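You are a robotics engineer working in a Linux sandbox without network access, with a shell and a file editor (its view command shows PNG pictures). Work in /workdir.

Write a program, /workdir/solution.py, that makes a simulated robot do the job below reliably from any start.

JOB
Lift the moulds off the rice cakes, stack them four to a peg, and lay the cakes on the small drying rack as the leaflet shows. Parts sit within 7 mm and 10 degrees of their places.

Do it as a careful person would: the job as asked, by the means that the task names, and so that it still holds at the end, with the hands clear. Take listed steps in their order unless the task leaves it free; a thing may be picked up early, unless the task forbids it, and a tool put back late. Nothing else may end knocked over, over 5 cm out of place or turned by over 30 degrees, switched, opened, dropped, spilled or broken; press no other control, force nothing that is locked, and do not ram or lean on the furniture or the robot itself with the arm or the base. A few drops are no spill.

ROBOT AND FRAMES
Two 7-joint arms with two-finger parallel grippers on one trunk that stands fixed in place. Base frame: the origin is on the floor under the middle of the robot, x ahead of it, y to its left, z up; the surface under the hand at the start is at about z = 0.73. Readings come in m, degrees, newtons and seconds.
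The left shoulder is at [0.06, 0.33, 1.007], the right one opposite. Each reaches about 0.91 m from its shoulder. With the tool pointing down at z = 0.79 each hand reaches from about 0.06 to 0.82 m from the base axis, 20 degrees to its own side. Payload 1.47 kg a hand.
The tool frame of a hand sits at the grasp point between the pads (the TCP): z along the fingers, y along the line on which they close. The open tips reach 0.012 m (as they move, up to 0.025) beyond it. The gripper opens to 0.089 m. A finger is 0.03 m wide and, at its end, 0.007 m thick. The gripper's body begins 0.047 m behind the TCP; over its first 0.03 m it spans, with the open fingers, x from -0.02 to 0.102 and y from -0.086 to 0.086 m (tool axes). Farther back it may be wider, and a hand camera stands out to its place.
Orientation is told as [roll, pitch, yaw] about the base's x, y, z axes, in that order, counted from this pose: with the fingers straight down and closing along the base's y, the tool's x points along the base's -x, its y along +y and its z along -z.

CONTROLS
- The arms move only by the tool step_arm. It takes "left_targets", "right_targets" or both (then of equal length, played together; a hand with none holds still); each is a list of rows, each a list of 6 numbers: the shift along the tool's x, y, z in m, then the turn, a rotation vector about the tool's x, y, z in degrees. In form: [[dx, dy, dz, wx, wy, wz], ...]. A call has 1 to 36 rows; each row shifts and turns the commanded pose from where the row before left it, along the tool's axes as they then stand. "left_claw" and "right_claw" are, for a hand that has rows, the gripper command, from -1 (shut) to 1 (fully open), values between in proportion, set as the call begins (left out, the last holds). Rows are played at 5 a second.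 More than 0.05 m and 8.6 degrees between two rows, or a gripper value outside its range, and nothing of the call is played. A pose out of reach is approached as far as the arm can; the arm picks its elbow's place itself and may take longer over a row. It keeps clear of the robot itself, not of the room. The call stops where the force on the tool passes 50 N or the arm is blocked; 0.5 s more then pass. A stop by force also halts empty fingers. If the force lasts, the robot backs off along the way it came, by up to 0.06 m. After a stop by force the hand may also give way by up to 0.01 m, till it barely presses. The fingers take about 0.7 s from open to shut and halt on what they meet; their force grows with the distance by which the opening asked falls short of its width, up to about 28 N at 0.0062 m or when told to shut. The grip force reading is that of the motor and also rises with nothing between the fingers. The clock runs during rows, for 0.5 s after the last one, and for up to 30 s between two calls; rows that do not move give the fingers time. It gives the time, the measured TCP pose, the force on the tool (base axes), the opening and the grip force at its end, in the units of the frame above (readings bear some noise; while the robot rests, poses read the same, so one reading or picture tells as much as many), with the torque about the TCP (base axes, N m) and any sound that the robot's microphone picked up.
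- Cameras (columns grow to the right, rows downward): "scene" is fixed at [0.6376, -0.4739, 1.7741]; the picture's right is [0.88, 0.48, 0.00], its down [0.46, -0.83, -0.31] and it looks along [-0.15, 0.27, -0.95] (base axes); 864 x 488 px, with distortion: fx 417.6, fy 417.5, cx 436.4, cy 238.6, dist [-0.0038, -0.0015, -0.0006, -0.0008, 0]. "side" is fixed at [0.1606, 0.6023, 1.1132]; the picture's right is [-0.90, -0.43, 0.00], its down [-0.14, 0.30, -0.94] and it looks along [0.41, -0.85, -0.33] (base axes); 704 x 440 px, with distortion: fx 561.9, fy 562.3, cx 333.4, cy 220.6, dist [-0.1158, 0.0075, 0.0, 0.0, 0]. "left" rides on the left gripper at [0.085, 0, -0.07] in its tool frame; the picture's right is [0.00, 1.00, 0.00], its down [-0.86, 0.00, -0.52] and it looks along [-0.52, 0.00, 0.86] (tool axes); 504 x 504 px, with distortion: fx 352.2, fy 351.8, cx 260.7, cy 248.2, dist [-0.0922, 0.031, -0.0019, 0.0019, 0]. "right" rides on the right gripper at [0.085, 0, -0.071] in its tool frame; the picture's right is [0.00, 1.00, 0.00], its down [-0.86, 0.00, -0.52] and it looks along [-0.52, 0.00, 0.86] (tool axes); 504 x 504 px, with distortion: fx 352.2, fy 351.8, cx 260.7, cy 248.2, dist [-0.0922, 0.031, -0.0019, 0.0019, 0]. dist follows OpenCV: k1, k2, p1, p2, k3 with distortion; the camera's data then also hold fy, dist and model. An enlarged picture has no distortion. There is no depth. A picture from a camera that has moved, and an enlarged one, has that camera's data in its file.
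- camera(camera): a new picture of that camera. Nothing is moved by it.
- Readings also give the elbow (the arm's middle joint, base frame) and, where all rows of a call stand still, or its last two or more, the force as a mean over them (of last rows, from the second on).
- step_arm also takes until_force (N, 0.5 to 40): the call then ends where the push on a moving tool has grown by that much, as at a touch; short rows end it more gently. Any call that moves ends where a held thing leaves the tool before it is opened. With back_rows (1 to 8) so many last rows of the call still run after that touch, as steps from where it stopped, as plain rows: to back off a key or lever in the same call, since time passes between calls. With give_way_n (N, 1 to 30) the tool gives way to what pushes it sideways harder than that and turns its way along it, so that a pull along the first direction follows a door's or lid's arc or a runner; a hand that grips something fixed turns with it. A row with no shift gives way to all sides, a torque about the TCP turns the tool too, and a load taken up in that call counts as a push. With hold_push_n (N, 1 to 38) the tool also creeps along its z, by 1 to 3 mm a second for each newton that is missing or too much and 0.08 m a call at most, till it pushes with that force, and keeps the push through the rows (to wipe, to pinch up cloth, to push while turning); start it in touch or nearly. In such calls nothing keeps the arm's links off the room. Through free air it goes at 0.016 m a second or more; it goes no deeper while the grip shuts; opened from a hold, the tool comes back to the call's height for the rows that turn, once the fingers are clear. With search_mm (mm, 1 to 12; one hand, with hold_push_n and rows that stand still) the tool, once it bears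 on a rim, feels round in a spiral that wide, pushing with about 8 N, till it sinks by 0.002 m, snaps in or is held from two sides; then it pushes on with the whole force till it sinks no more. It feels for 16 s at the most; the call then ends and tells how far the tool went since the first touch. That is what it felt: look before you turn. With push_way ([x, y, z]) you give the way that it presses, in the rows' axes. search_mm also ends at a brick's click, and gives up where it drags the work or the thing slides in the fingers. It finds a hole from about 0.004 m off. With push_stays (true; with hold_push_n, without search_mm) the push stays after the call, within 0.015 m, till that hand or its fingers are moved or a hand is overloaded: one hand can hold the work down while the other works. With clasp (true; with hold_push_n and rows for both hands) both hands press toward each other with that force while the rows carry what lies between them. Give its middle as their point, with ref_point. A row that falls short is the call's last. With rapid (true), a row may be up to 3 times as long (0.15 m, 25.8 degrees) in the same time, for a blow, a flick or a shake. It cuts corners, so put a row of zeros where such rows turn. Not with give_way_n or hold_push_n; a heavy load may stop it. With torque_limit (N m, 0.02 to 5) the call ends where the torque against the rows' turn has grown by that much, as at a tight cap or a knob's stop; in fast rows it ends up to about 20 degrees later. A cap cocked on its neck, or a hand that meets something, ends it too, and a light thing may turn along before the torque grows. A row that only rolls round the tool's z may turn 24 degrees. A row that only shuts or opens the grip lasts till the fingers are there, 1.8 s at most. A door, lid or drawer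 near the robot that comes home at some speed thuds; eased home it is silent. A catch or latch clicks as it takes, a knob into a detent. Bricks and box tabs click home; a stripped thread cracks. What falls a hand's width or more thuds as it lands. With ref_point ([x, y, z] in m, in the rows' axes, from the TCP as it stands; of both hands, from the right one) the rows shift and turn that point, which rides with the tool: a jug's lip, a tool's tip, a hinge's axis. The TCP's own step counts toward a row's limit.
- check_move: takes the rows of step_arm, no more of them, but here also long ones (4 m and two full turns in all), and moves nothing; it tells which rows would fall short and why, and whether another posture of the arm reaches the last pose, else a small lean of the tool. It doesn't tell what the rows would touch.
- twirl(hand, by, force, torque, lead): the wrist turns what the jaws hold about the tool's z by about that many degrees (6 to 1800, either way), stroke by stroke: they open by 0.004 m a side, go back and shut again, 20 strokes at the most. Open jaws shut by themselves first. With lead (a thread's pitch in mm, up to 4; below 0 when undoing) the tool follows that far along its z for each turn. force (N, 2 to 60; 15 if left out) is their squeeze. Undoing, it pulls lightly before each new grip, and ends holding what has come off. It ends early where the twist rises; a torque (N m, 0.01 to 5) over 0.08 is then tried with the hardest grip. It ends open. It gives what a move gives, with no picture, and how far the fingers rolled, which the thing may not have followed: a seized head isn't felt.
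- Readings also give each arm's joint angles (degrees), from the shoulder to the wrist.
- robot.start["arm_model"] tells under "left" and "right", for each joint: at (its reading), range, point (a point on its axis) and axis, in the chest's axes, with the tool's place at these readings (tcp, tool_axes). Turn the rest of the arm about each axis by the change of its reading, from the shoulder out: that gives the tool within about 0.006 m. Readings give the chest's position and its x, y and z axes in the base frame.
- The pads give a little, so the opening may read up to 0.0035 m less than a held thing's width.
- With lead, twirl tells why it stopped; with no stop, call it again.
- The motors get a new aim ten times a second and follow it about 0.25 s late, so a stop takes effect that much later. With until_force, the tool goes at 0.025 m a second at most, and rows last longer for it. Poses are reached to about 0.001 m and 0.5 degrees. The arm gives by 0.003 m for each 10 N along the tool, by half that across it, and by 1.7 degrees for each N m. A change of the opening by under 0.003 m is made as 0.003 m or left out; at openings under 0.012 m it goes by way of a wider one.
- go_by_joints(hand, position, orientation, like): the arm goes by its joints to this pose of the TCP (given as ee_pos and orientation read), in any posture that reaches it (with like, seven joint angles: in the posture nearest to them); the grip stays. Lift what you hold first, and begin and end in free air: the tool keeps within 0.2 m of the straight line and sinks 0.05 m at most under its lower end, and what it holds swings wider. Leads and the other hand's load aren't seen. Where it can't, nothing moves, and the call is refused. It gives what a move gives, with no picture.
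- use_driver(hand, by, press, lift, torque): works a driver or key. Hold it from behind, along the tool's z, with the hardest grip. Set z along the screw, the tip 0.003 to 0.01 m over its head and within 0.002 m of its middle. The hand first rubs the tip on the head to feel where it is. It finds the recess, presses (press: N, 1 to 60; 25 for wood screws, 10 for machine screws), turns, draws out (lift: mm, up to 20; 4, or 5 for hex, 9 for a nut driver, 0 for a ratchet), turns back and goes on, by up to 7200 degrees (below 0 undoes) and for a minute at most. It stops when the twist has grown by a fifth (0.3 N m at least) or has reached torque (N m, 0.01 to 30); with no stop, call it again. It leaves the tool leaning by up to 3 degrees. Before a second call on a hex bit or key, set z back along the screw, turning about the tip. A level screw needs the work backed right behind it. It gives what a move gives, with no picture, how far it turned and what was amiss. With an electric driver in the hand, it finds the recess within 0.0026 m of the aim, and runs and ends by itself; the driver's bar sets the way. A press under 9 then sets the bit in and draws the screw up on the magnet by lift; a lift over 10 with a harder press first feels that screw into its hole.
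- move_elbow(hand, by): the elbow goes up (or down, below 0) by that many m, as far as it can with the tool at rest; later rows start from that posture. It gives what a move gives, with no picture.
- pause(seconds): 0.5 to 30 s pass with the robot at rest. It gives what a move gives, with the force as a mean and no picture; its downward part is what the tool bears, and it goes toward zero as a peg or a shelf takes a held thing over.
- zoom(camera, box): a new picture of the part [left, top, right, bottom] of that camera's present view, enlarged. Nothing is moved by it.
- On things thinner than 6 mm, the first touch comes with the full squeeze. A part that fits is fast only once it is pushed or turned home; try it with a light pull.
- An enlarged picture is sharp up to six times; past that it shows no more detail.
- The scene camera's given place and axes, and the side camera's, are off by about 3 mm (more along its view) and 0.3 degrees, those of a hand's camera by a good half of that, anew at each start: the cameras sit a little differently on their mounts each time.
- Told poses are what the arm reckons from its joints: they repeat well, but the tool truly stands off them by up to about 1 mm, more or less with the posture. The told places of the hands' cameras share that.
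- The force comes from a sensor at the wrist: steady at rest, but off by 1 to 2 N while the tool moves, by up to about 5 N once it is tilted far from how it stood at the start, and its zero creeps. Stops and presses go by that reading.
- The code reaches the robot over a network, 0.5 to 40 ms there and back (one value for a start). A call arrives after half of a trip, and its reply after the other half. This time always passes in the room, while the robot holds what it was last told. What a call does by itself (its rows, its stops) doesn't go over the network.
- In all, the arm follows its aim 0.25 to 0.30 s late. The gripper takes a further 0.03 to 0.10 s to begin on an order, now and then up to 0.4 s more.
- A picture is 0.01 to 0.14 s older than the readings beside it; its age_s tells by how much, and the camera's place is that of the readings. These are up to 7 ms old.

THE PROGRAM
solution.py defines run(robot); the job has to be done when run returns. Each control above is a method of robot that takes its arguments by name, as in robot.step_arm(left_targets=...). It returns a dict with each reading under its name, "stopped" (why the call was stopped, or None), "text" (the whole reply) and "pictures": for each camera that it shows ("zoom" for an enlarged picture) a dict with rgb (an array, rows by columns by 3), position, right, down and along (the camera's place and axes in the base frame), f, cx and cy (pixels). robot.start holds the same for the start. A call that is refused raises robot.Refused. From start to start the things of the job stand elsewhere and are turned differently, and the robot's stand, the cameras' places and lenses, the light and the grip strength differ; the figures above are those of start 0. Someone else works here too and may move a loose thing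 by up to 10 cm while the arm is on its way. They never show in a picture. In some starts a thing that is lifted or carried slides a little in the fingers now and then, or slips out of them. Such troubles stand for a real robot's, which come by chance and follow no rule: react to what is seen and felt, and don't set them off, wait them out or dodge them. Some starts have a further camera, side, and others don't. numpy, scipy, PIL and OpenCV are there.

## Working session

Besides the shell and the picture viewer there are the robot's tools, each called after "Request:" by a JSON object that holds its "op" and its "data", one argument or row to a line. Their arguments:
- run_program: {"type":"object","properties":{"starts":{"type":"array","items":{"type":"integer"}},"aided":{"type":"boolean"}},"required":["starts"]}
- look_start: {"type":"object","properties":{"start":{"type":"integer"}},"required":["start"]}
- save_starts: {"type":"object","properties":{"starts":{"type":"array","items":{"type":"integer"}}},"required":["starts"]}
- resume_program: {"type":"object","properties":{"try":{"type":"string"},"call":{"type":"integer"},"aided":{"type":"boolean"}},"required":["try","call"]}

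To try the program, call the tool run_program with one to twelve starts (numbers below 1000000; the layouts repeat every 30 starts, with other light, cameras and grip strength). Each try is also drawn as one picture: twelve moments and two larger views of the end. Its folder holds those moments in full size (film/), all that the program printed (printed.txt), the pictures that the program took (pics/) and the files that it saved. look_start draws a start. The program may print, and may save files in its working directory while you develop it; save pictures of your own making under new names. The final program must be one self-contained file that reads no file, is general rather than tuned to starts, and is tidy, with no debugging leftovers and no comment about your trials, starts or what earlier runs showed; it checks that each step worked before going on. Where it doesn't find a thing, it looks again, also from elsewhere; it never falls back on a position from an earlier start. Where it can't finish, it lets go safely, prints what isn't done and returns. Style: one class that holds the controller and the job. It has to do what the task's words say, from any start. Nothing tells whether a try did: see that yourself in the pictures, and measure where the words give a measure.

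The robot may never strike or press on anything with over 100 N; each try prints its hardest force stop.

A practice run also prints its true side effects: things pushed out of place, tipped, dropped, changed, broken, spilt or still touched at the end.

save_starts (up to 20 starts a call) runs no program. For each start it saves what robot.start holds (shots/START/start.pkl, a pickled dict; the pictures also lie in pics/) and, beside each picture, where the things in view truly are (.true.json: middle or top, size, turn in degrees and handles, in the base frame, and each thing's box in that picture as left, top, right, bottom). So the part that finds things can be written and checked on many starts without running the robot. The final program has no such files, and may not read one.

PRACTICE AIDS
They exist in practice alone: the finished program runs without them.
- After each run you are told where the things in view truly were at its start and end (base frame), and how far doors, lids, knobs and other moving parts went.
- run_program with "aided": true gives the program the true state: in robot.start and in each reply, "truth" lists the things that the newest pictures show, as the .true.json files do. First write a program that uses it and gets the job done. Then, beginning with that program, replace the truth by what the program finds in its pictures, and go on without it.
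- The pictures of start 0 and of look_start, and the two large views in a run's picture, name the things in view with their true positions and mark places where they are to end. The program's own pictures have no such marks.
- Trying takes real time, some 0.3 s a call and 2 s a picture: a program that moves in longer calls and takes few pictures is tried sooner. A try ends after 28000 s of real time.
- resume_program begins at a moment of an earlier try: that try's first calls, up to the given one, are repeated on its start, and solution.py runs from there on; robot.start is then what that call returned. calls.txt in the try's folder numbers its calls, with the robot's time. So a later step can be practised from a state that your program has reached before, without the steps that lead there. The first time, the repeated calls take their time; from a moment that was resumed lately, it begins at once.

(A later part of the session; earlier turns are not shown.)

Request:
{"op": "run_program", "data": {
  "starts": [127,128,129,130,131,132,133,134,135,136,137,138]
}}

```text
start 127: the program ran to its end; ended at 865 s after 468 calls; force stops 0; side effects: none; picture: runs/026_start127/film.png
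truly, at the start (base frame, m): small drying rack middle [0.558, -0.186, 0.776], turned -172.0 degrees; white rice cake middle [0.558, 0.232, 0.742], turned -93.0 degrees; pink rice cake middle [0.553, 0.146, 0.742], turned -26.0 degrees; black rice cake middle [0.644, 0.227, 0.742], turned 41.0 degrees; deep ring mould middle [0.644, 0.227, 0.74], turned -93.0 degrees; white rice cake middle [0.639, 0.141, 0.742], turned 108.0 degrees; deep ring mould middle [0.639, 0.141, 0.74], turned -93.0 degrees; pink rice cake middle [0.73, 0.222, 0.742], turned 175.0 degrees; deep ring mould middle [0.73, 0.222, 0.74], turned -93.0 degrees; black rice cake middle [0.725, 0.136, 0.742], turned -118.0 degrees; deep ring mould middle [0.725, 0.136, 0.74], turned -93.0 degrees; pink rice cake middle [0.476, -0.453, 0.742], turned -47.0 degrees; white rice cake middle [0.477, -0.539, 0.742], turned 20.0 degrees; white rice cake middle [0.562, -0.452, 0.742], turned 87.0 degrees; deep ring mould middle [0.562, -0.452, 0.74], turned -89.0 degrees; black rice cake middle [0.563, -0.538, 0.742], turned 154.0 degrees
truly, at the end (base frame, m): small drying rack middle [0.558, -0.186, 0.776], turned -172.0 degrees; white rice cake middle [0.51, -0.089, 0.753], turned -102.0 degrees; pink rice cake middle [0.45, -0.167, 0.753], turned -27.0 degrees; black rice cake middle [0.459, -0.236, 0.753], turned 40.0 degrees; deep ring mould middle [0.505, -0.305, 0.771], turned -93.0 degrees; white rice cake middle [0.579, -0.08, 0.753], turned 112.0 degrees; deep ring mould middle [0.505, -0.305, 0.801], turned -92.0 degrees; pink rice cake middle [0.518, -0.157, 0.753], turned 174.0 degrees; deep ring mould middle [0.504, -0.305, 0.786], turned -94.0 degrees; black rice cake middle [0.529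, -0.227, 0.753], turned -144.0 degrees; deep ring mould middle [0.504, -0.304, 0.756], turned -95.0 degrees; pink rice cake middle [0.588, -0.147, 0.753], turned -53.0 degrees; white rice cake middle [0.439, -0.099, 0.753], turned 45.0 degrees; white rice cake middle [0.647, -0.07, 0.753], turned 87.0 degrees; deep ring mould middle [0.644, -0.288, 0.771], turned -86.0 degrees; black rice cake middle [0.665, -0.208, 0.753], turned 158.0 degrees
All moulds are stacked and all cakes laid out.

start 128: the program ran to its end; ended at 767 s after 424 calls; force stops 0; side effects: none; picture: runs/026_start128/film.png
truly, at the start (base frame, m): small drying rack middle [0.475, -0.138, 0.776], turned -100.0 degrees; white rice cake middle [0.352, 0.219, 0.742], turned -90.0 degrees; pink rice cake middle [0.352, 0.133, 0.742], turned -23.0 degrees; black rice cake middle [0.438, 0.218, 0.742], turned 44.0 degrees; deep ring mould middle [0.438, 0.218, 0.74], turned -90.0 degrees; white rice cake middle [0.438, 0.132, 0.742], turned 111.0 degrees; deep ring mould middle [0.438, 0.132, 0.74], turned -90.0 degrees; pink rice cake middle [0.524, 0.218, 0.742], turned 178.0 degrees; deep ring mould middle [0.524, 0.218, 0.74], turned -90.0 degrees; black rice cake middle [0.524, 0.132, 0.742], turned -115.0 degrees; deep ring mould middle [0.524, 0.132, 0.74], turned -90.0 degrees; pink rice cake middle [0.299, -0.408, 0.742], turned -52.0 degrees; white rice cake middle [0.293, -0.493, 0.742], turned 15.0 degrees; white rice cake middle [0.385, -0.413, 0.742], turned 82.0 degrees; deep ring mould middle [0.385, -0.413, 0.74], turned -94.0 degrees; black rice cake middle [0.379, -0.499, 0.742], turned 149.0 degrees
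truly, at the end (base frame, m): small drying rack middle [0.475, -0.138, 0.776], turned -100.0 degrees; white rice cake middle [0.393, -0.018, 0.753], turned -147.0 degrees; pink rice cake middle [0.437, -0.167, 0.753], turned -20.0 degrees; black rice cake middle [0.527, -0.041, 0.753], turned -33.0 degrees; deep ring mould middle [0.571, -0.225, 0.786], turned -89.0 degrees; white rice cake middle [0.369, -0.156, 0.753], turned 74.0 degrees; deep ring mould middle [0.596, -0.086, 0.786], turned -87.0 degrees; pink rice cake middle [0.424, -0.236, 0.753], turned 157.0 degrees; deep ring mould middle [0.571, -0.226, 0.756], turned -113.0 degrees; black rice cake middle [0.491, -0.247, 0.753], turned -107.0 degrees; deep ring mould middle [0.597, -0.088, 0.756], turned -82.0 degrees; pink rice cake middle [0.449, -0.099, 0.753], turned -55.0 degrees; white rice cake middle [0.357, -0.226, 0.753], turned -35.0 degrees; white rice cake middle [0.38, -0.087, 0.753], turned 50.0 degrees; deep ring mould middle [0.596, -0.087, 0.801], turned -93.0 degrees; black rice cake middle [0.516, -0.111, 0.753], turned 149.0 degrees
All moulds are stacked and all cakes laid out.

start 129: the program ran to its end; ended at 829 s after 449 calls; force stops 0; side effects: none; picture: runs/026_start129/film.png
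truly, at the start (base frame, m): small drying rack middle [0.52, -0.291, 0.776], turned -8.0 degrees; white rice cake middle [0.466, 0.09, 0.742], turned -93.0 degrees; pink rice cake middle [0.461, 0.004, 0.742], turned -26.0 degrees; black rice cake middle [0.552, 0.085, 0.742], turned 41.0 degrees; deep ring mould middle [0.552, 0.085, 0.74], turned -93.0 degrees; white rice cake middle [0.547, -0.001, 0.742], turned 108.0 degrees; deep ring mould middle [0.547, -0.001, 0.74], turned -93.0 degrees; pink rice cake middle [0.638, 0.08, 0.742], turned 175.0 degrees; deep ring mould middle [0.638, 0.08, 0.74], turned -93.0 degrees; black rice cake middle [0.633, -0.006, 0.742], turned -118.0 degrees; deep ring mould middle [0.633, -0.006, 0.74], turned -93.0 degrees; pink rice cake middle [0.505, -0.559, 0.742], turned -55.0 degrees; white rice cake middle [0.494, -0.645, 0.742], turned 12.0 degrees; white rice cake middle [0.59, -0.57, 0.742], turned 79.0 degrees; deep ring mould middle [0.59, -0.57, 0.74], turned -97.0 degrees; black rice cake middle [0.579, -0.655, 0.742], turned 146.0 degrees
truly, at the end (base frame, m): small drying rack middle [0.52, -0.291, 0.776], turned -8.0 degrees; white rice cake middle [0.539, -0.398, 0.753], turned -117.0 degrees; pink rice cake middle [0.48, -0.32, 0.753], turned -27.0 degrees; black rice cake middle [0.421, -0.24, 0.753], turned 37.0 degrees; deep ring mould middle [0.605, -0.193, 0.801], turned -102.0 degrees; white rice cake middle [0.609, -0.408, 0.753], turned 111.0 degrees; deep ring mould middle [0.466, -0.171, 0.756], turned -90.0 degrees; pink rice cake middle [0.619, -0.34, 0.753], turned 176.0 degrees; deep ring mould middle [0.467, -0.172, 0.771], turned -87.0 degrees; black rice cake middle [0.559, -0.261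, 0.753], turned -110.0 degrees; deep ring mould middle [0.606, -0.193, 0.756], turned -98.0 degrees; pink rice cake middle [0.411, -0.309, 0.753], turned -73.0 degrees; white rice cake middle [0.471, -0.387, 0.753], turned 24.0 degrees; white rice cake middle [0.401, -0.379, 0.753], turned 80.0 degrees; deep ring mould middle [0.467, -0.172, 0.801], turned -97.0 degrees; black rice cake middle [0.628, -0.27, 0.753], turned 147.0 degrees
All moulds are stacked and all cakes laid out.

start 130: the program ran to its end; ended at 791 s after 434 calls; force stops 0; side effects: none; picture: runs/026_start130/film.png
truly, at the start (base frame, m): small drying rack middle [0.477, -0.287, 0.776], turned -13.0 degrees; white rice cake middle [0.337, 0.087, 0.742], turned -91.0 degrees; pink rice cake middle [0.335, 0.001, 0.742], turned -24.0 degrees; black rice cake middle [0.423, 0.086, 0.742], turned 43.0 degrees; deep ring mould middle [0.423, 0.086, 0.74], turned -91.0 degrees; white rice cake middle [0.421, 0.0, 0.742], turned 110.0 degrees; deep ring mould middle [0.421, 0.0, 0.74], turned -91.0 degrees; pink rice cake middle [0.509, 0.085, 0.742], turned 177.0 degrees; deep ring mould middle [0.509, 0.085, 0.74], turned -91.0 degrees; black rice cake middle [0.507, -0.001, 0.742], turned -116.0 degrees; deep ring mould middle [0.507, -0.001, 0.74], turned -91.0 degrees; pink rice cake middle [0.359, -0.565, 0.742], turned -54.0 degrees; white rice cake middle [0.35, -0.65, 0.742], turned 13.0 degrees; white rice cake middle [0.445, -0.574, 0.742], turned 80.0 degrees; deep ring mould middle [0.445, -0.574, 0.74], turned -96.0 degrees; black rice cake middle [0.436, -0.659, 0.742], turned 147.0 degrees
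truly, at the end (base frame, m): small drying rack middle [0.477, -0.287, 0.776], turned -13.0 degrees; white rice cake middle [0.42, -0.38, 0.753], turned -136.0 degrees; pink rice cake middle [0.572, -0.343, 0.753], turned -24.0 degrees; black rice cake middle [0.45, -0.245, 0.753], turned 44.0 degrees; deep ring mould middle [0.433, -0.165, 0.756], turned -93.0 degrees; white rice cake middle [0.556, -0.41, 0.753], turned 115.0 degrees; deep ring mould middle [0.569, -0.195, 0.756], turned -89.0 degrees; pink rice cake middle [0.436, -0.312, 0.753], turned 174.0 degrees; deep ring mould middle [0.57, -0.195, 0.771], turned -88.0 degrees; black rice cake middle [0.518, -0.262, 0.753], turned -106.0 degrees; deep ring mould middle [0.57, -0.195, 0.786], turned -90.0 degrees; pink rice cake middle [0.368, -0.297, 0.753], turned -70.0 degrees; white rice cake middle [0.489, -0.394, 0.753], turned 29.0 degrees; white rice cake middle [0.352, -0.365, 0.753], turned 75.0 degrees; deep ring mould middle [0.57, -0.196, 0.801], turned -94.0 degrees; black rice cake middle [0.381, -0.231, 0.753], turned 145.0 degrees
All moulds are stacked and all cakes laid out.

start 131: the program ran to its end; ended at 811 s after 442 calls; force stops 0; side effects: none; picture: runs/026_start131/film.png
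truly, at the start (base frame, m): small drying rack middle [0.609, -0.233, 0.776], turned -85.0 degrees; white rice cake middle [0.458, 0.141, 0.742], turned -95.0 degrees; pink rice cake middle [0.45, 0.056, 0.742], turned -28.0 degrees; black rice cake middle [0.543, 0.134, 0.742], turned 39.0 degrees; deep ring mould middle [0.543, 0.134, 0.74], turned -95.0 degrees; white rice cake middle [0.536, 0.048, 0.742], turned 106.0 degrees; deep ring mould middle [0.536, 0.048, 0.74], turned -95.0 degrees; pink rice cake middle [0.629, 0.126, 0.742], turned 173.0 degrees; deep ring mould middle [0.629, 0.126, 0.74], turned -95.0 degrees; black rice cake middle [0.621, 0.041, 0.742], turned -120.0 degrees; deep ring mould middle [0.621, 0.041, 0.74], turned -95.0 degrees; pink rice cake middle [0.474, -0.493, 0.742], turned -47.0 degrees; white rice cake middle [0.474, -0.579, 0.742], turned 20.0 degrees; white rice cake middle [0.56, -0.492, 0.742], turned 87.0 degrees; deep ring mould middle [0.56, -0.492, 0.74], turned -89.0 degrees; black rice cake middle [0.56, -0.578, 0.742], turned 154.0 degrees
truly, at the end (base frame, m): small drying rack middle [0.609, -0.233, 0.776], turned -85.0 degrees; white rice cake middle [0.509, -0.276, 0.753], turned -49.0 degrees; pink rice cake middle [0.573, -0.201, 0.753], turned -29.0 degrees; black rice cake middle [0.639, -0.194, 0.753], turned 15.0 degrees; deep ring mould middle [0.713, -0.154, 0.801], turned -94.0 degrees; white rice cake middle [0.498, -0.135, 0.753], turned 159.0 degrees; deep ring mould middle [0.724, -0.294, 0.801], turned -93.0 degrees; pink rice cake middle [0.566, -0.132, 0.753], turned 150.0 degrees; deep ring mould middle [0.713, -0.154, 0.756], turned -95.0 degrees; black rice cake middle [0.635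, -0.126, 0.753], turned -96.0 degrees; deep ring mould middle [0.724, -0.293, 0.756], turned -111.0 degrees; pink rice cake middle [0.583, -0.34, 0.753], turned -57.0 degrees; white rice cake middle [0.503, -0.206, 0.753], turned 43.0 degrees; white rice cake middle [0.516, -0.345, 0.753], turned 140.0 degrees; deep ring mould middle [0.726, -0.295, 0.786], turned -84.0 degrees; black rice cake middle [0.652, -0.333, 0.753], turned 156.0 degrees
All moulds are stacked and all cakes laid out.

start 132: the program ran to its end; ended at 774 s after 420 calls; force stops 0; side effects: none; picture: runs/026_start132/film.png
truly, at the start (base frame, m): small drying rack middle [0.631, -0.258, 0.776], turned -88.0 degrees; white rice cake middle [0.466, 0.097, 0.742], turned -91.0 degrees; pink rice cake middle [0.464, 0.011, 0.742], turned -24.0 degrees; black rice cake middle [0.552, 0.095, 0.742], turned 43.0 degrees; deep ring mould middle [0.552, 0.095, 0.74], turned -91.0 degrees; white rice cake middle [0.55, 0.009, 0.742], turned 110.0 degrees; deep ring mould middle [0.55, 0.009, 0.74], turned -91.0 degrees; pink rice cake middle [0.638, 0.094, 0.742], turned 177.0 degrees; deep ring mould middle [0.638, 0.094, 0.74], turned -91.0 degrees; black rice cake middle [0.636, 0.008, 0.742], turned -116.0 degrees; deep ring mould middle [0.636, 0.008, 0.74], turned -91.0 degrees; pink rice cake middle [0.523, -0.513, 0.742], turned -49.0 degrees; white rice cake middle [0.522, -0.599, 0.742], turned 18.0 degrees; white rice cake middle [0.609, -0.514, 0.742], turned 85.0 degrees; deep ring mould middle [0.609, -0.514, 0.74], turned -91.0 degrees; black rice cake middle [0.608, -0.6, 0.742], turned 152.0 degrees
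truly, at the end (base frame, m): small drying rack middle [0.631, -0.258, 0.776], turned -88.0 degrees; white rice cake middle [0.527, -0.226, 0.753], turned -73.0 degrees; pink rice cake middle [0.6, -0.362, 0.753], turned -30.0 degrees; black rice cake middle [0.664, -0.221, 0.753], turned 19.0 degrees; deep ring mould middle [0.744, -0.324, 0.786], turned -94.0 degrees; white rice cake middle [0.529, -0.296, 0.753], turned 94.0 degrees; deep ring mould middle [0.738, -0.184, 0.786], turned -84.0 degrees; pink rice cake middle [0.599, -0.294, 0.753], turned 174.0 degrees; deep ring mould middle [0.743, -0.324, 0.756], turned -96.0 degrees; black rice cake middle [0.667, -0.29, 0.753], turned -98.0 degrees; deep ring mould middle [0.738, -0.183, 0.801], turned -95.0 degrees; pink rice cake middle [0.597, -0.224, 0.753], turned -45.0 degrees; white rice cake middle [0.533, -0.366, 0.753], turned 22.0 degrees; white rice cake middle [0.524, -0.158, 0.753], turned 109.0 degrees; deep ring mould middle [0.743, -0.326, 0.801], turned -95.0 degrees; black rice cake middle [0.67, -0.36, 0.753], turned 102.0 degrees
All moulds are stacked and all cakes laid out.

start 133: the program ran to its end; ended at 774 s after 418 calls; force stops 0; side effects: none; picture: runs/026_start133/film.png
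truly, at the start (base frame, m): small drying rack middle [0.449, -0.238, 0.776], turned -102.0 degrees; white rice cake middle [0.383, 0.171, 0.742], turned -102.0 degrees; pink rice cake middle [0.365, 0.087, 0.742], turned -35.0 degrees; black rice cake middle [0.467, 0.153, 0.742], turned 32.0 degrees; deep ring mould middle [0.467, 0.153, 0.74], turned -102.0 degrees; white rice cake middle [0.449, 0.069, 0.742], turned 99.0 degrees; deep ring mould middle [0.449, 0.069, 0.74], turned -102.0 degrees; pink rice cake middle [0.551, 0.135, 0.742], turned 166.0 degrees; deep ring mould middle [0.551, 0.135, 0.74], turned -102.0 degrees; black rice cake middle [0.533, 0.051, 0.742], turned -127.0 degrees; deep ring mould middle [0.533, 0.051, 0.74], turned -102.0 degrees; pink rice cake middle [0.403, -0.538, 0.742], turned -50.0 degrees; white rice cake middle [0.401, -0.624, 0.742], turned 17.0 degrees; white rice cake middle [0.489, -0.541, 0.742], turned 84.0 degrees; deep ring mould middle [0.489, -0.541, 0.74], turned -92.0 degrees; black rice cake middle [0.487, -0.627, 0.742], turned 151.0 degrees
truly, at the end (base frame, m): small drying rack middle [0.449, -0.238, 0.776], turned -102.0 degrees; white rice cake middle [0.341, -0.251, 0.753], turned -84.0 degrees; pink rice cake middle [0.396, -0.333, 0.753], turned -44.0 degrees; black rice cake middle [0.463, -0.346, 0.753], turned 28.0 degrees; deep ring mould middle [0.57, -0.192, 0.786], turned -107.0 degrees; white rice cake middle [0.356, -0.182, 0.753], turned 135.0 degrees; deep ring mould middle [0.542, -0.329, 0.786], turned -110.0 degrees; pink rice cake middle [0.424, -0.196, 0.753], turned 165.0 degrees; deep ring mould middle [0.543, -0.328, 0.756], turned -107.0 degrees; black rice cake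 middle [0.506, -0.142, 0.753], turned -128.0 degrees; deep ring mould middle [0.572, -0.191, 0.756], turned -81.0 degrees; pink rice cake middle [0.409, -0.264, 0.753], turned -56.0 degrees; white rice cake middle [0.37, -0.114, 0.753], turned 6.0 degrees; white rice cake middle [0.326, -0.318, 0.753], turned 22.0 degrees; deep ring mould middle [0.572, -0.192, 0.801], turned -96.0 degrees; black rice cake middle [0.492, -0.209, 0.753], turned 113.0 degrees
All moulds are stacked and all cakes laid out.

start 134: the program ran to its end; ended at 788 s after 438 calls; force stops 0; side effects: none; picture: runs/026_start134/film.png
truly, at the start (base frame, m): small drying rack middle [0.461, -0.278, 0.776], turned -85.0 degrees; white rice cake middle [0.42, 0.114, 0.742], turned -92.0 degrees; pink rice cake middle [0.417, 0.028, 0.742], turned -25.0 degrees; black rice cake middle [0.506, 0.111, 0.742], turned 42.0 degrees; deep ring mould middle [0.506, 0.111, 0.74], turned -92.0 degrees; white rice cake middle [0.503, 0.025, 0.742], turned 109.0 degrees; deep ring mould middle [0.503, 0.025, 0.74], turned -92.0 degrees; pink rice cake middle [0.592, 0.107, 0.742], turned 176.0 degrees; deep ring mould middle [0.592, 0.107, 0.74], turned -92.0 degrees; black rice cake middle [0.589, 0.021, 0.742], turned -117.0 degrees; deep ring mould middle [0.589, 0.021, 0.74], turned -92.0 degrees; pink rice cake middle [0.354, -0.581, 0.742], turned -41.0 degrees; white rice cake middle [0.364, -0.666, 0.742], turned 26.0 degrees; white rice cake middle [0.439, -0.571, 0.742], turned 93.0 degrees; deep ring mould middle [0.439, -0.571, 0.74], turned -83.0 degrees; black rice cake middle [0.449, -0.656, 0.742], turned 160.0 degrees
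truly, at the end (base frame, m): small drying rack middle [0.461, -0.278, 0.776], turned -85.0 degrees; white rice cake middle [0.362, -0.321, 0.753], turned -67.0 degrees; pink rice cake middle [0.425, -0.245, 0.753], turned -27.0 degrees; black rice cake middle [0.492, -0.24, 0.753], turned 16.0 degrees; deep ring mould middle [0.566, -0.199, 0.801], turned -96.0 degrees; white rice cake middle [0.354, -0.252, 0.753], turned 92.0 degrees; deep ring mould middle [0.577, -0.339, 0.801], turned -85.0 degrees; pink rice cake middle [0.43, -0.315, 0.753], turned 176.0 degrees; deep ring mould middle [0.565, -0.2, 0.756], turned -102.0 degrees; black rice cake middle [0.5, -0.309, 0.753], turned -98.0 degrees; deep ring mould middle [0.577, -0.338, 0.771], turned -82.0 degrees; pink rice cake middle [0.42, -0.177, 0.753], turned -30.0 degrees; white rice cake middle [0.35, -0.181, 0.753], turned -23.0 degrees; white rice cake middle [0.369, -0.39, 0.753], turned 136.0 degrees; deep ring mould middle [0.565, -0.199, 0.786], turned -81.0 degrees; black rice cake middle [0.488, -0.17, 0.753], turned 159.0 degrees
All moulds are stacked and all cakes laid out.

start 135: the program ran to its end; ended at 768 s after 422 calls; force stops 0; side effects: none; picture: runs/026_start135/film.png
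truly, at the start (base frame, m): small drying rack middle [0.511, -0.244, 0.776], turned -88.0 degrees; white rice cake middle [0.457, 0.172, 0.742], turned -96.0 degrees; pink rice cake middle [0.448, 0.086, 0.742], turned -29.0 degrees; black rice cake middle [0.542, 0.163, 0.742], turned 38.0 degrees; deep ring mould middle [0.542, 0.163, 0.74], turned -96.0 degrees; white rice cake middle [0.534, 0.078, 0.742], turned 105.0 degrees; deep ring mould middle [0.534, 0.078, 0.74], turned -96.0 degrees; pink rice cake middle [0.628, 0.155, 0.742], turned 172.0 degrees; deep ring mould middle [0.628, 0.155, 0.74], turned -96.0 degrees; black rice cake middle [0.619, 0.069, 0.742], turned -121.0 degrees; deep ring mould middle [0.619, 0.069, 0.74], turned -96.0 degrees; pink rice cake middle [0.452, -0.528, 0.742], turned -49.0 degrees; white rice cake middle [0.45, -0.614, 0.742], turned 18.0 degrees; white rice cake middle [0.538, -0.53, 0.742], turned 85.0 degrees; deep ring mould middle [0.538, -0.53, 0.74], turned -91.0 degrees; black rice cake middle [0.536, -0.616, 0.742], turned 152.0 degrees
truly, at the end (base frame, m): small drying rack middle [0.512, -0.244, 0.776], turned -89.0 degrees; white rice cake middle [0.408, -0.212, 0.753], turned -109.0 degrees; pink rice cake middle [0.478, -0.209, 0.753], turned -26.0 degrees; black rice cake middle [0.543, -0.138, 0.753], turned 44.0 degrees; deep ring mould middle [0.62, -0.172, 0.771], turned -96.0 degrees; white rice cake middle [0.407, -0.142, 0.753], turned 108.0 degrees; deep ring mould middle [0.624, -0.311, 0.786], turned -97.0 degrees; pink rice cake middle [0.476, -0.139, 0.753], turned 148.0 degrees; deep ring mould middle [0.62, -0.171, 0.756], turned -105.0 degrees; black rice cake middle [0.55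, -0.348, 0.753], turned -68.0 degrees; deep ring mould middle [0.624, -0.311, 0.756], turned -106.0 degrees; pink rice cake middle [0.479, -0.279, 0.753], turned -46.0 degrees; white rice cake middle [0.412, -0.351, 0.753], turned 64.0 degrees; white rice cake middle [0.407, -0.282, 0.753], turned 55.0 degrees; deep ring mould middle [0.62, -0.171, 0.786], turned -91.0 degrees; black rice cake middle [0.544, -0.208, 0.753], turned 130.0 degrees
All moulds are stacked and all cakes laid out.

start 136: the program ran to its end; ended at 782 s after 424 calls; force stops 0; side effects: none; picture: runs/026_start136/film.png
truly, at the start (base frame, m): small drying rack middle [0.481, -0.239, 0.776], turned -91.0 degrees; white rice cake middle [0.416, 0.164, 0.742], turned -100.0 degrees; pink rice cake middle [0.401, 0.08, 0.742], turned -33.0 degrees; black rice cake middle [0.5, 0.15, 0.742], turned 34.0 degrees; deep ring mould middle [0.5, 0.15, 0.74], turned -100.0 degrees; white rice cake middle [0.486, 0.065, 0.742], turned 101.0 degrees; deep ring mould middle [0.486, 0.065, 0.74], turned -100.0 degrees; pink rice cake middle [0.585, 0.135, 0.742], turned 168.0 degrees; deep ring mould middle [0.585, 0.135, 0.74], turned -100.0 degrees; black rice cake middle [0.571, 0.051, 0.742], turned -125.0 degrees; deep ring mould middle [0.571, 0.051, 0.74], turned -100.0 degrees; pink rice cake middle [0.396, -0.527, 0.742], turned -52.0 degrees; white rice cake middle [0.391, -0.613, 0.742], turned 15.0 degrees; white rice cake middle [0.482, -0.533, 0.742], turned 82.0 degrees; deep ring mould middle [0.482, -0.533, 0.74], turned -94.0 degrees; black rice cake middle [0.476, -0.619, 0.742], turned 149.0 degrees
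truly, at the end (base frame, m): small drying rack middle [0.481, -0.239, 0.776], turned -91.0 degrees; white rice cake middle [0.378, -0.202, 0.753], turned -117.0 degrees; pink rice cake middle [0.446, -0.275, 0.753], turned -30.0 degrees; black rice cake middle [0.513, -0.345, 0.753], turned 37.0 degrees; deep ring mould middle [0.592, -0.171, 0.801], turned -100.0 degrees; white rice cake middle [0.377, -0.274, 0.753], turned 75.0 degrees; deep ring mould middle [0.59, -0.31, 0.801], turned -103.0 degrees; pink rice cake middle [0.448, -0.204, 0.753], turned 165.0 degrees; deep ring mould middle [0.592, -0.171, 0.771], turned -95.0 degrees; black rice cake middle [0.516, -0.206, 0.753], turned -146.0 degrees; deep ring mould middle [0.591, -0.171, 0.756], turned -112.0 degrees; pink rice cake middle [0.445, -0.344, 0.753], turned -39.0 degrees; white rice cake middle [0.377, -0.344, 0.753], turned 16.0 degrees; white rice cake middle [0.378, -0.134, 0.753], turned 35.0 degrees; deep ring mould middle [0.592, -0.171, 0.786], turned -97.0 degrees; black rice cake middle [0.516, -0.136, 0.753], turned -153.0 degrees
All moulds are stacked and all cakes laid out.

start 137: the program ran to its end; ended at 787 s after 429 calls; force stops 0; side effects: none; picture: runs/026_start137/film.png
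truly, at the start (base frame, m): small drying rack middle [0.545, -0.159, 0.776], turned -86.0 degrees; white rice cake middle [0.453, 0.2, 0.742], turned -94.0 degrees; pink rice cake middle [0.446, 0.114, 0.742], turned -27.0 degrees; black rice cake middle [0.538, 0.193, 0.742], turned 40.0 degrees; deep ring mould middle [0.538, 0.193, 0.74], turned -94.0 degrees; white rice cake middle [0.532, 0.107, 0.742], turned 107.0 degrees; deep ring mould middle [0.532, 0.107, 0.74], turned -94.0 degrees; pink rice cake middle [0.624, 0.187, 0.742], turned 174.0 degrees; deep ring mould middle [0.624, 0.187, 0.74], turned -94.0 degrees; black rice cake middle [0.618, 0.101, 0.742], turned -119.0 degrees; deep ring mould middle [0.618, 0.101, 0.74], turned -94.0 degrees; pink rice cake middle [0.475, -0.444, 0.742], turned -55.0 degrees; white rice cake middle [0.464, -0.53, 0.742], turned 12.0 degrees; white rice cake middle [0.56, -0.455, 0.742], turned 79.0 degrees; deep ring mould middle [0.56, -0.455, 0.74], turned -97.0 degrees; black rice cake middle [0.55, -0.54, 0.742], turned 146.0 degrees
truly, at the end (base frame, m): small drying rack middle [0.545, -0.159, 0.776], turned -86.0 degrees; white rice cake middle [0.445, -0.201, 0.753], turned -108.0 degrees; pink rice cake middle [0.513, -0.197, 0.753], turned -30.0 degrees; black rice cake middle [0.572, -0.053, 0.753], turned 41.0 degrees; deep ring mould middle [0.66, -0.222, 0.771], turned -94.0 degrees; white rice cake middle [0.44, -0.132, 0.753], turned 142.0 degrees; deep ring mould middle [0.66, -0.221, 0.786], turned -97.0 degrees; pink rice cake middle [0.505, -0.059, 0.753], turned 169.0 degrees; deep ring mould middle [0.648, -0.082, 0.756], turned -159.0 degrees; black rice cake middle [0.577, -0.122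, 0.753], turned -131.0 degrees; deep ring mould middle [0.649, -0.083, 0.771], turned -94.0 degrees; pink rice cake middle [0.51, -0.127, 0.753], turned -53.0 degrees; white rice cake middle [0.45, -0.27, 0.753], turned -21.0 degrees; white rice cake middle [0.434, -0.062, 0.753], turned 39.0 degrees; deep ring mould middle [0.65, -0.081, 0.801], turned -98.0 degrees; black rice cake middle [0.586, -0.261, 0.753], turned 102.0 degrees
All moulds are stacked and all cakes laid out.

start 138: the program ran to its end; ended at 781 s after 425 calls; force stops 0; side effects: none; picture: runs/026_start138/film.png
truly, at the start (base frame, m): small drying rack middle [0.545, -0.223, 0.776], turned -85.0 degrees; white rice cake middle [0.434, 0.182, 0.742], turned -104.0 degrees; pink rice cake middle [0.412, 0.099, 0.742], turned -37.0 degrees; black rice cake middle [0.517, 0.161, 0.742], turned 30.0 degrees; deep ring mould middle [0.517, 0.161, 0.74], turned -104.0 degrees; white rice cake middle [0.496, 0.077, 0.742], turned 97.0 degrees; deep ring mould middle [0.496, 0.077, 0.74], turned -104.0 degrees; pink rice cake middle [0.6, 0.139, 0.742], turned 164.0 degrees; deep ring mould middle [0.6, 0.139, 0.74], turned -104.0 degrees; black rice cake middle [0.579, 0.056, 0.742], turned -129.0 degrees; deep ring mould middle [0.579, 0.056, 0.74], turned -104.0 degrees; pink rice cake middle [0.427, -0.532, 0.742], turned -36.0 degrees; white rice cake middle [0.445, -0.616, 0.742], turned 31.0 degrees; white rice cake middle [0.511, -0.514, 0.742], turned 98.0 degrees; deep ring mould middle [0.511, -0.514, 0.74], turned -78.0 degrees; black rice cake middle [0.529, -0.598, 0.742], turned 165.0 degrees
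truly, at the end (base frame, m): small drying rack middle [0.545, -0.223, 0.776], turned -85.0 degrees; white rice cake middle [0.44, -0.196, 0.753], turned -115.0 degrees; pink rice cake middle [0.509, -0.19, 0.753], turned -25.0 degrees; black rice cake middle [0.571, -0.116, 0.753], turned -10.0 degrees; deep ring mould middle [0.649, -0.142, 0.801], turned -103.0 degrees; white rice cake middle [0.451, -0.335, 0.753], turned 67.0 degrees; deep ring mould middle [0.648, -0.142, 0.771], turned -78.0 degrees; pink rice cake middle [0.503, -0.121, 0.753], turned -162.0 degrees; deep ring mould middle [0.662, -0.282, 0.756], turned -95.0 degrees; black rice cake middle [0.576, -0.185, 0.753], turned -128.0 degrees; deep ring mould middle [0.662, -0.282, 0.771], turned -69.0 degrees; pink rice cake middle [0.514, -0.26, 0.753], turned -36.0 degrees; white rice cake middle [0.436, -0.127, 0.753], turned 73.0 degrees; white rice cake middle [0.446, -0.266, 0.753], turned 114.0 degrees; deep ring mould middle [0.661, -0.283, 0.786], turned -74.0 degrees; black rice cake middle [0.584, -0.254, 0.753], turned 180.0 degrees
All moulds are stacked and all cakes laid out.
```

```bash
cd /workdir; md5sum solution.py; wc solution.py; ls runs | tail -15; cat w/ends.py; ls runs/026_start127
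```

```text
37b40708d0bf68c2a21872753826971d  solution.py
 1282  7382 68107 solution.py
025_start28
025_start6
025_start9
026_start127
026_start128
026_start129
026_start130
026_start131
026_start132
026_start133
026_start134
026_start135
026_start136
026_start137
026_start138
"""per try: the last plan view of the rack and both side views of the pegs"""
import sys,glob,cv2,numpy as np
T=[]
for d in sorted(glob.glob(f'/workdir/runs/{sys.argv[1]}_start*')):
    F=sorted(glob.glob(d+'/pics/*.png'),key=lambda f:int(f.split('/')[-1].split('_')[0]))
    a,b,c=(cv2.imread(f) for f in F[-5:-2]); r=lambda m,s:cv2.resize(m,s,interpolation=cv2.INTER_AREA)
    t=np.vstack([r(a[:420,42:462],(400,400)),np.hstack([r(m[200:480,140:380],(200,233)) for m in (b,c)])]); cv2.putText(t,d.split('start')[1],(4,22),0,.8,(0,255,255),2); T.append(t)
n=int(sys.argv[2]); T+=[T[0]*0]*(-len(T)%n); cv2.imwrite('/tmp/a.png',np.vstack([np.hstack(T[k:k+n]) for k in range(0,len(T),n)]))
calls.txt
film
film.png
pics
printed.txt
solution.py
```

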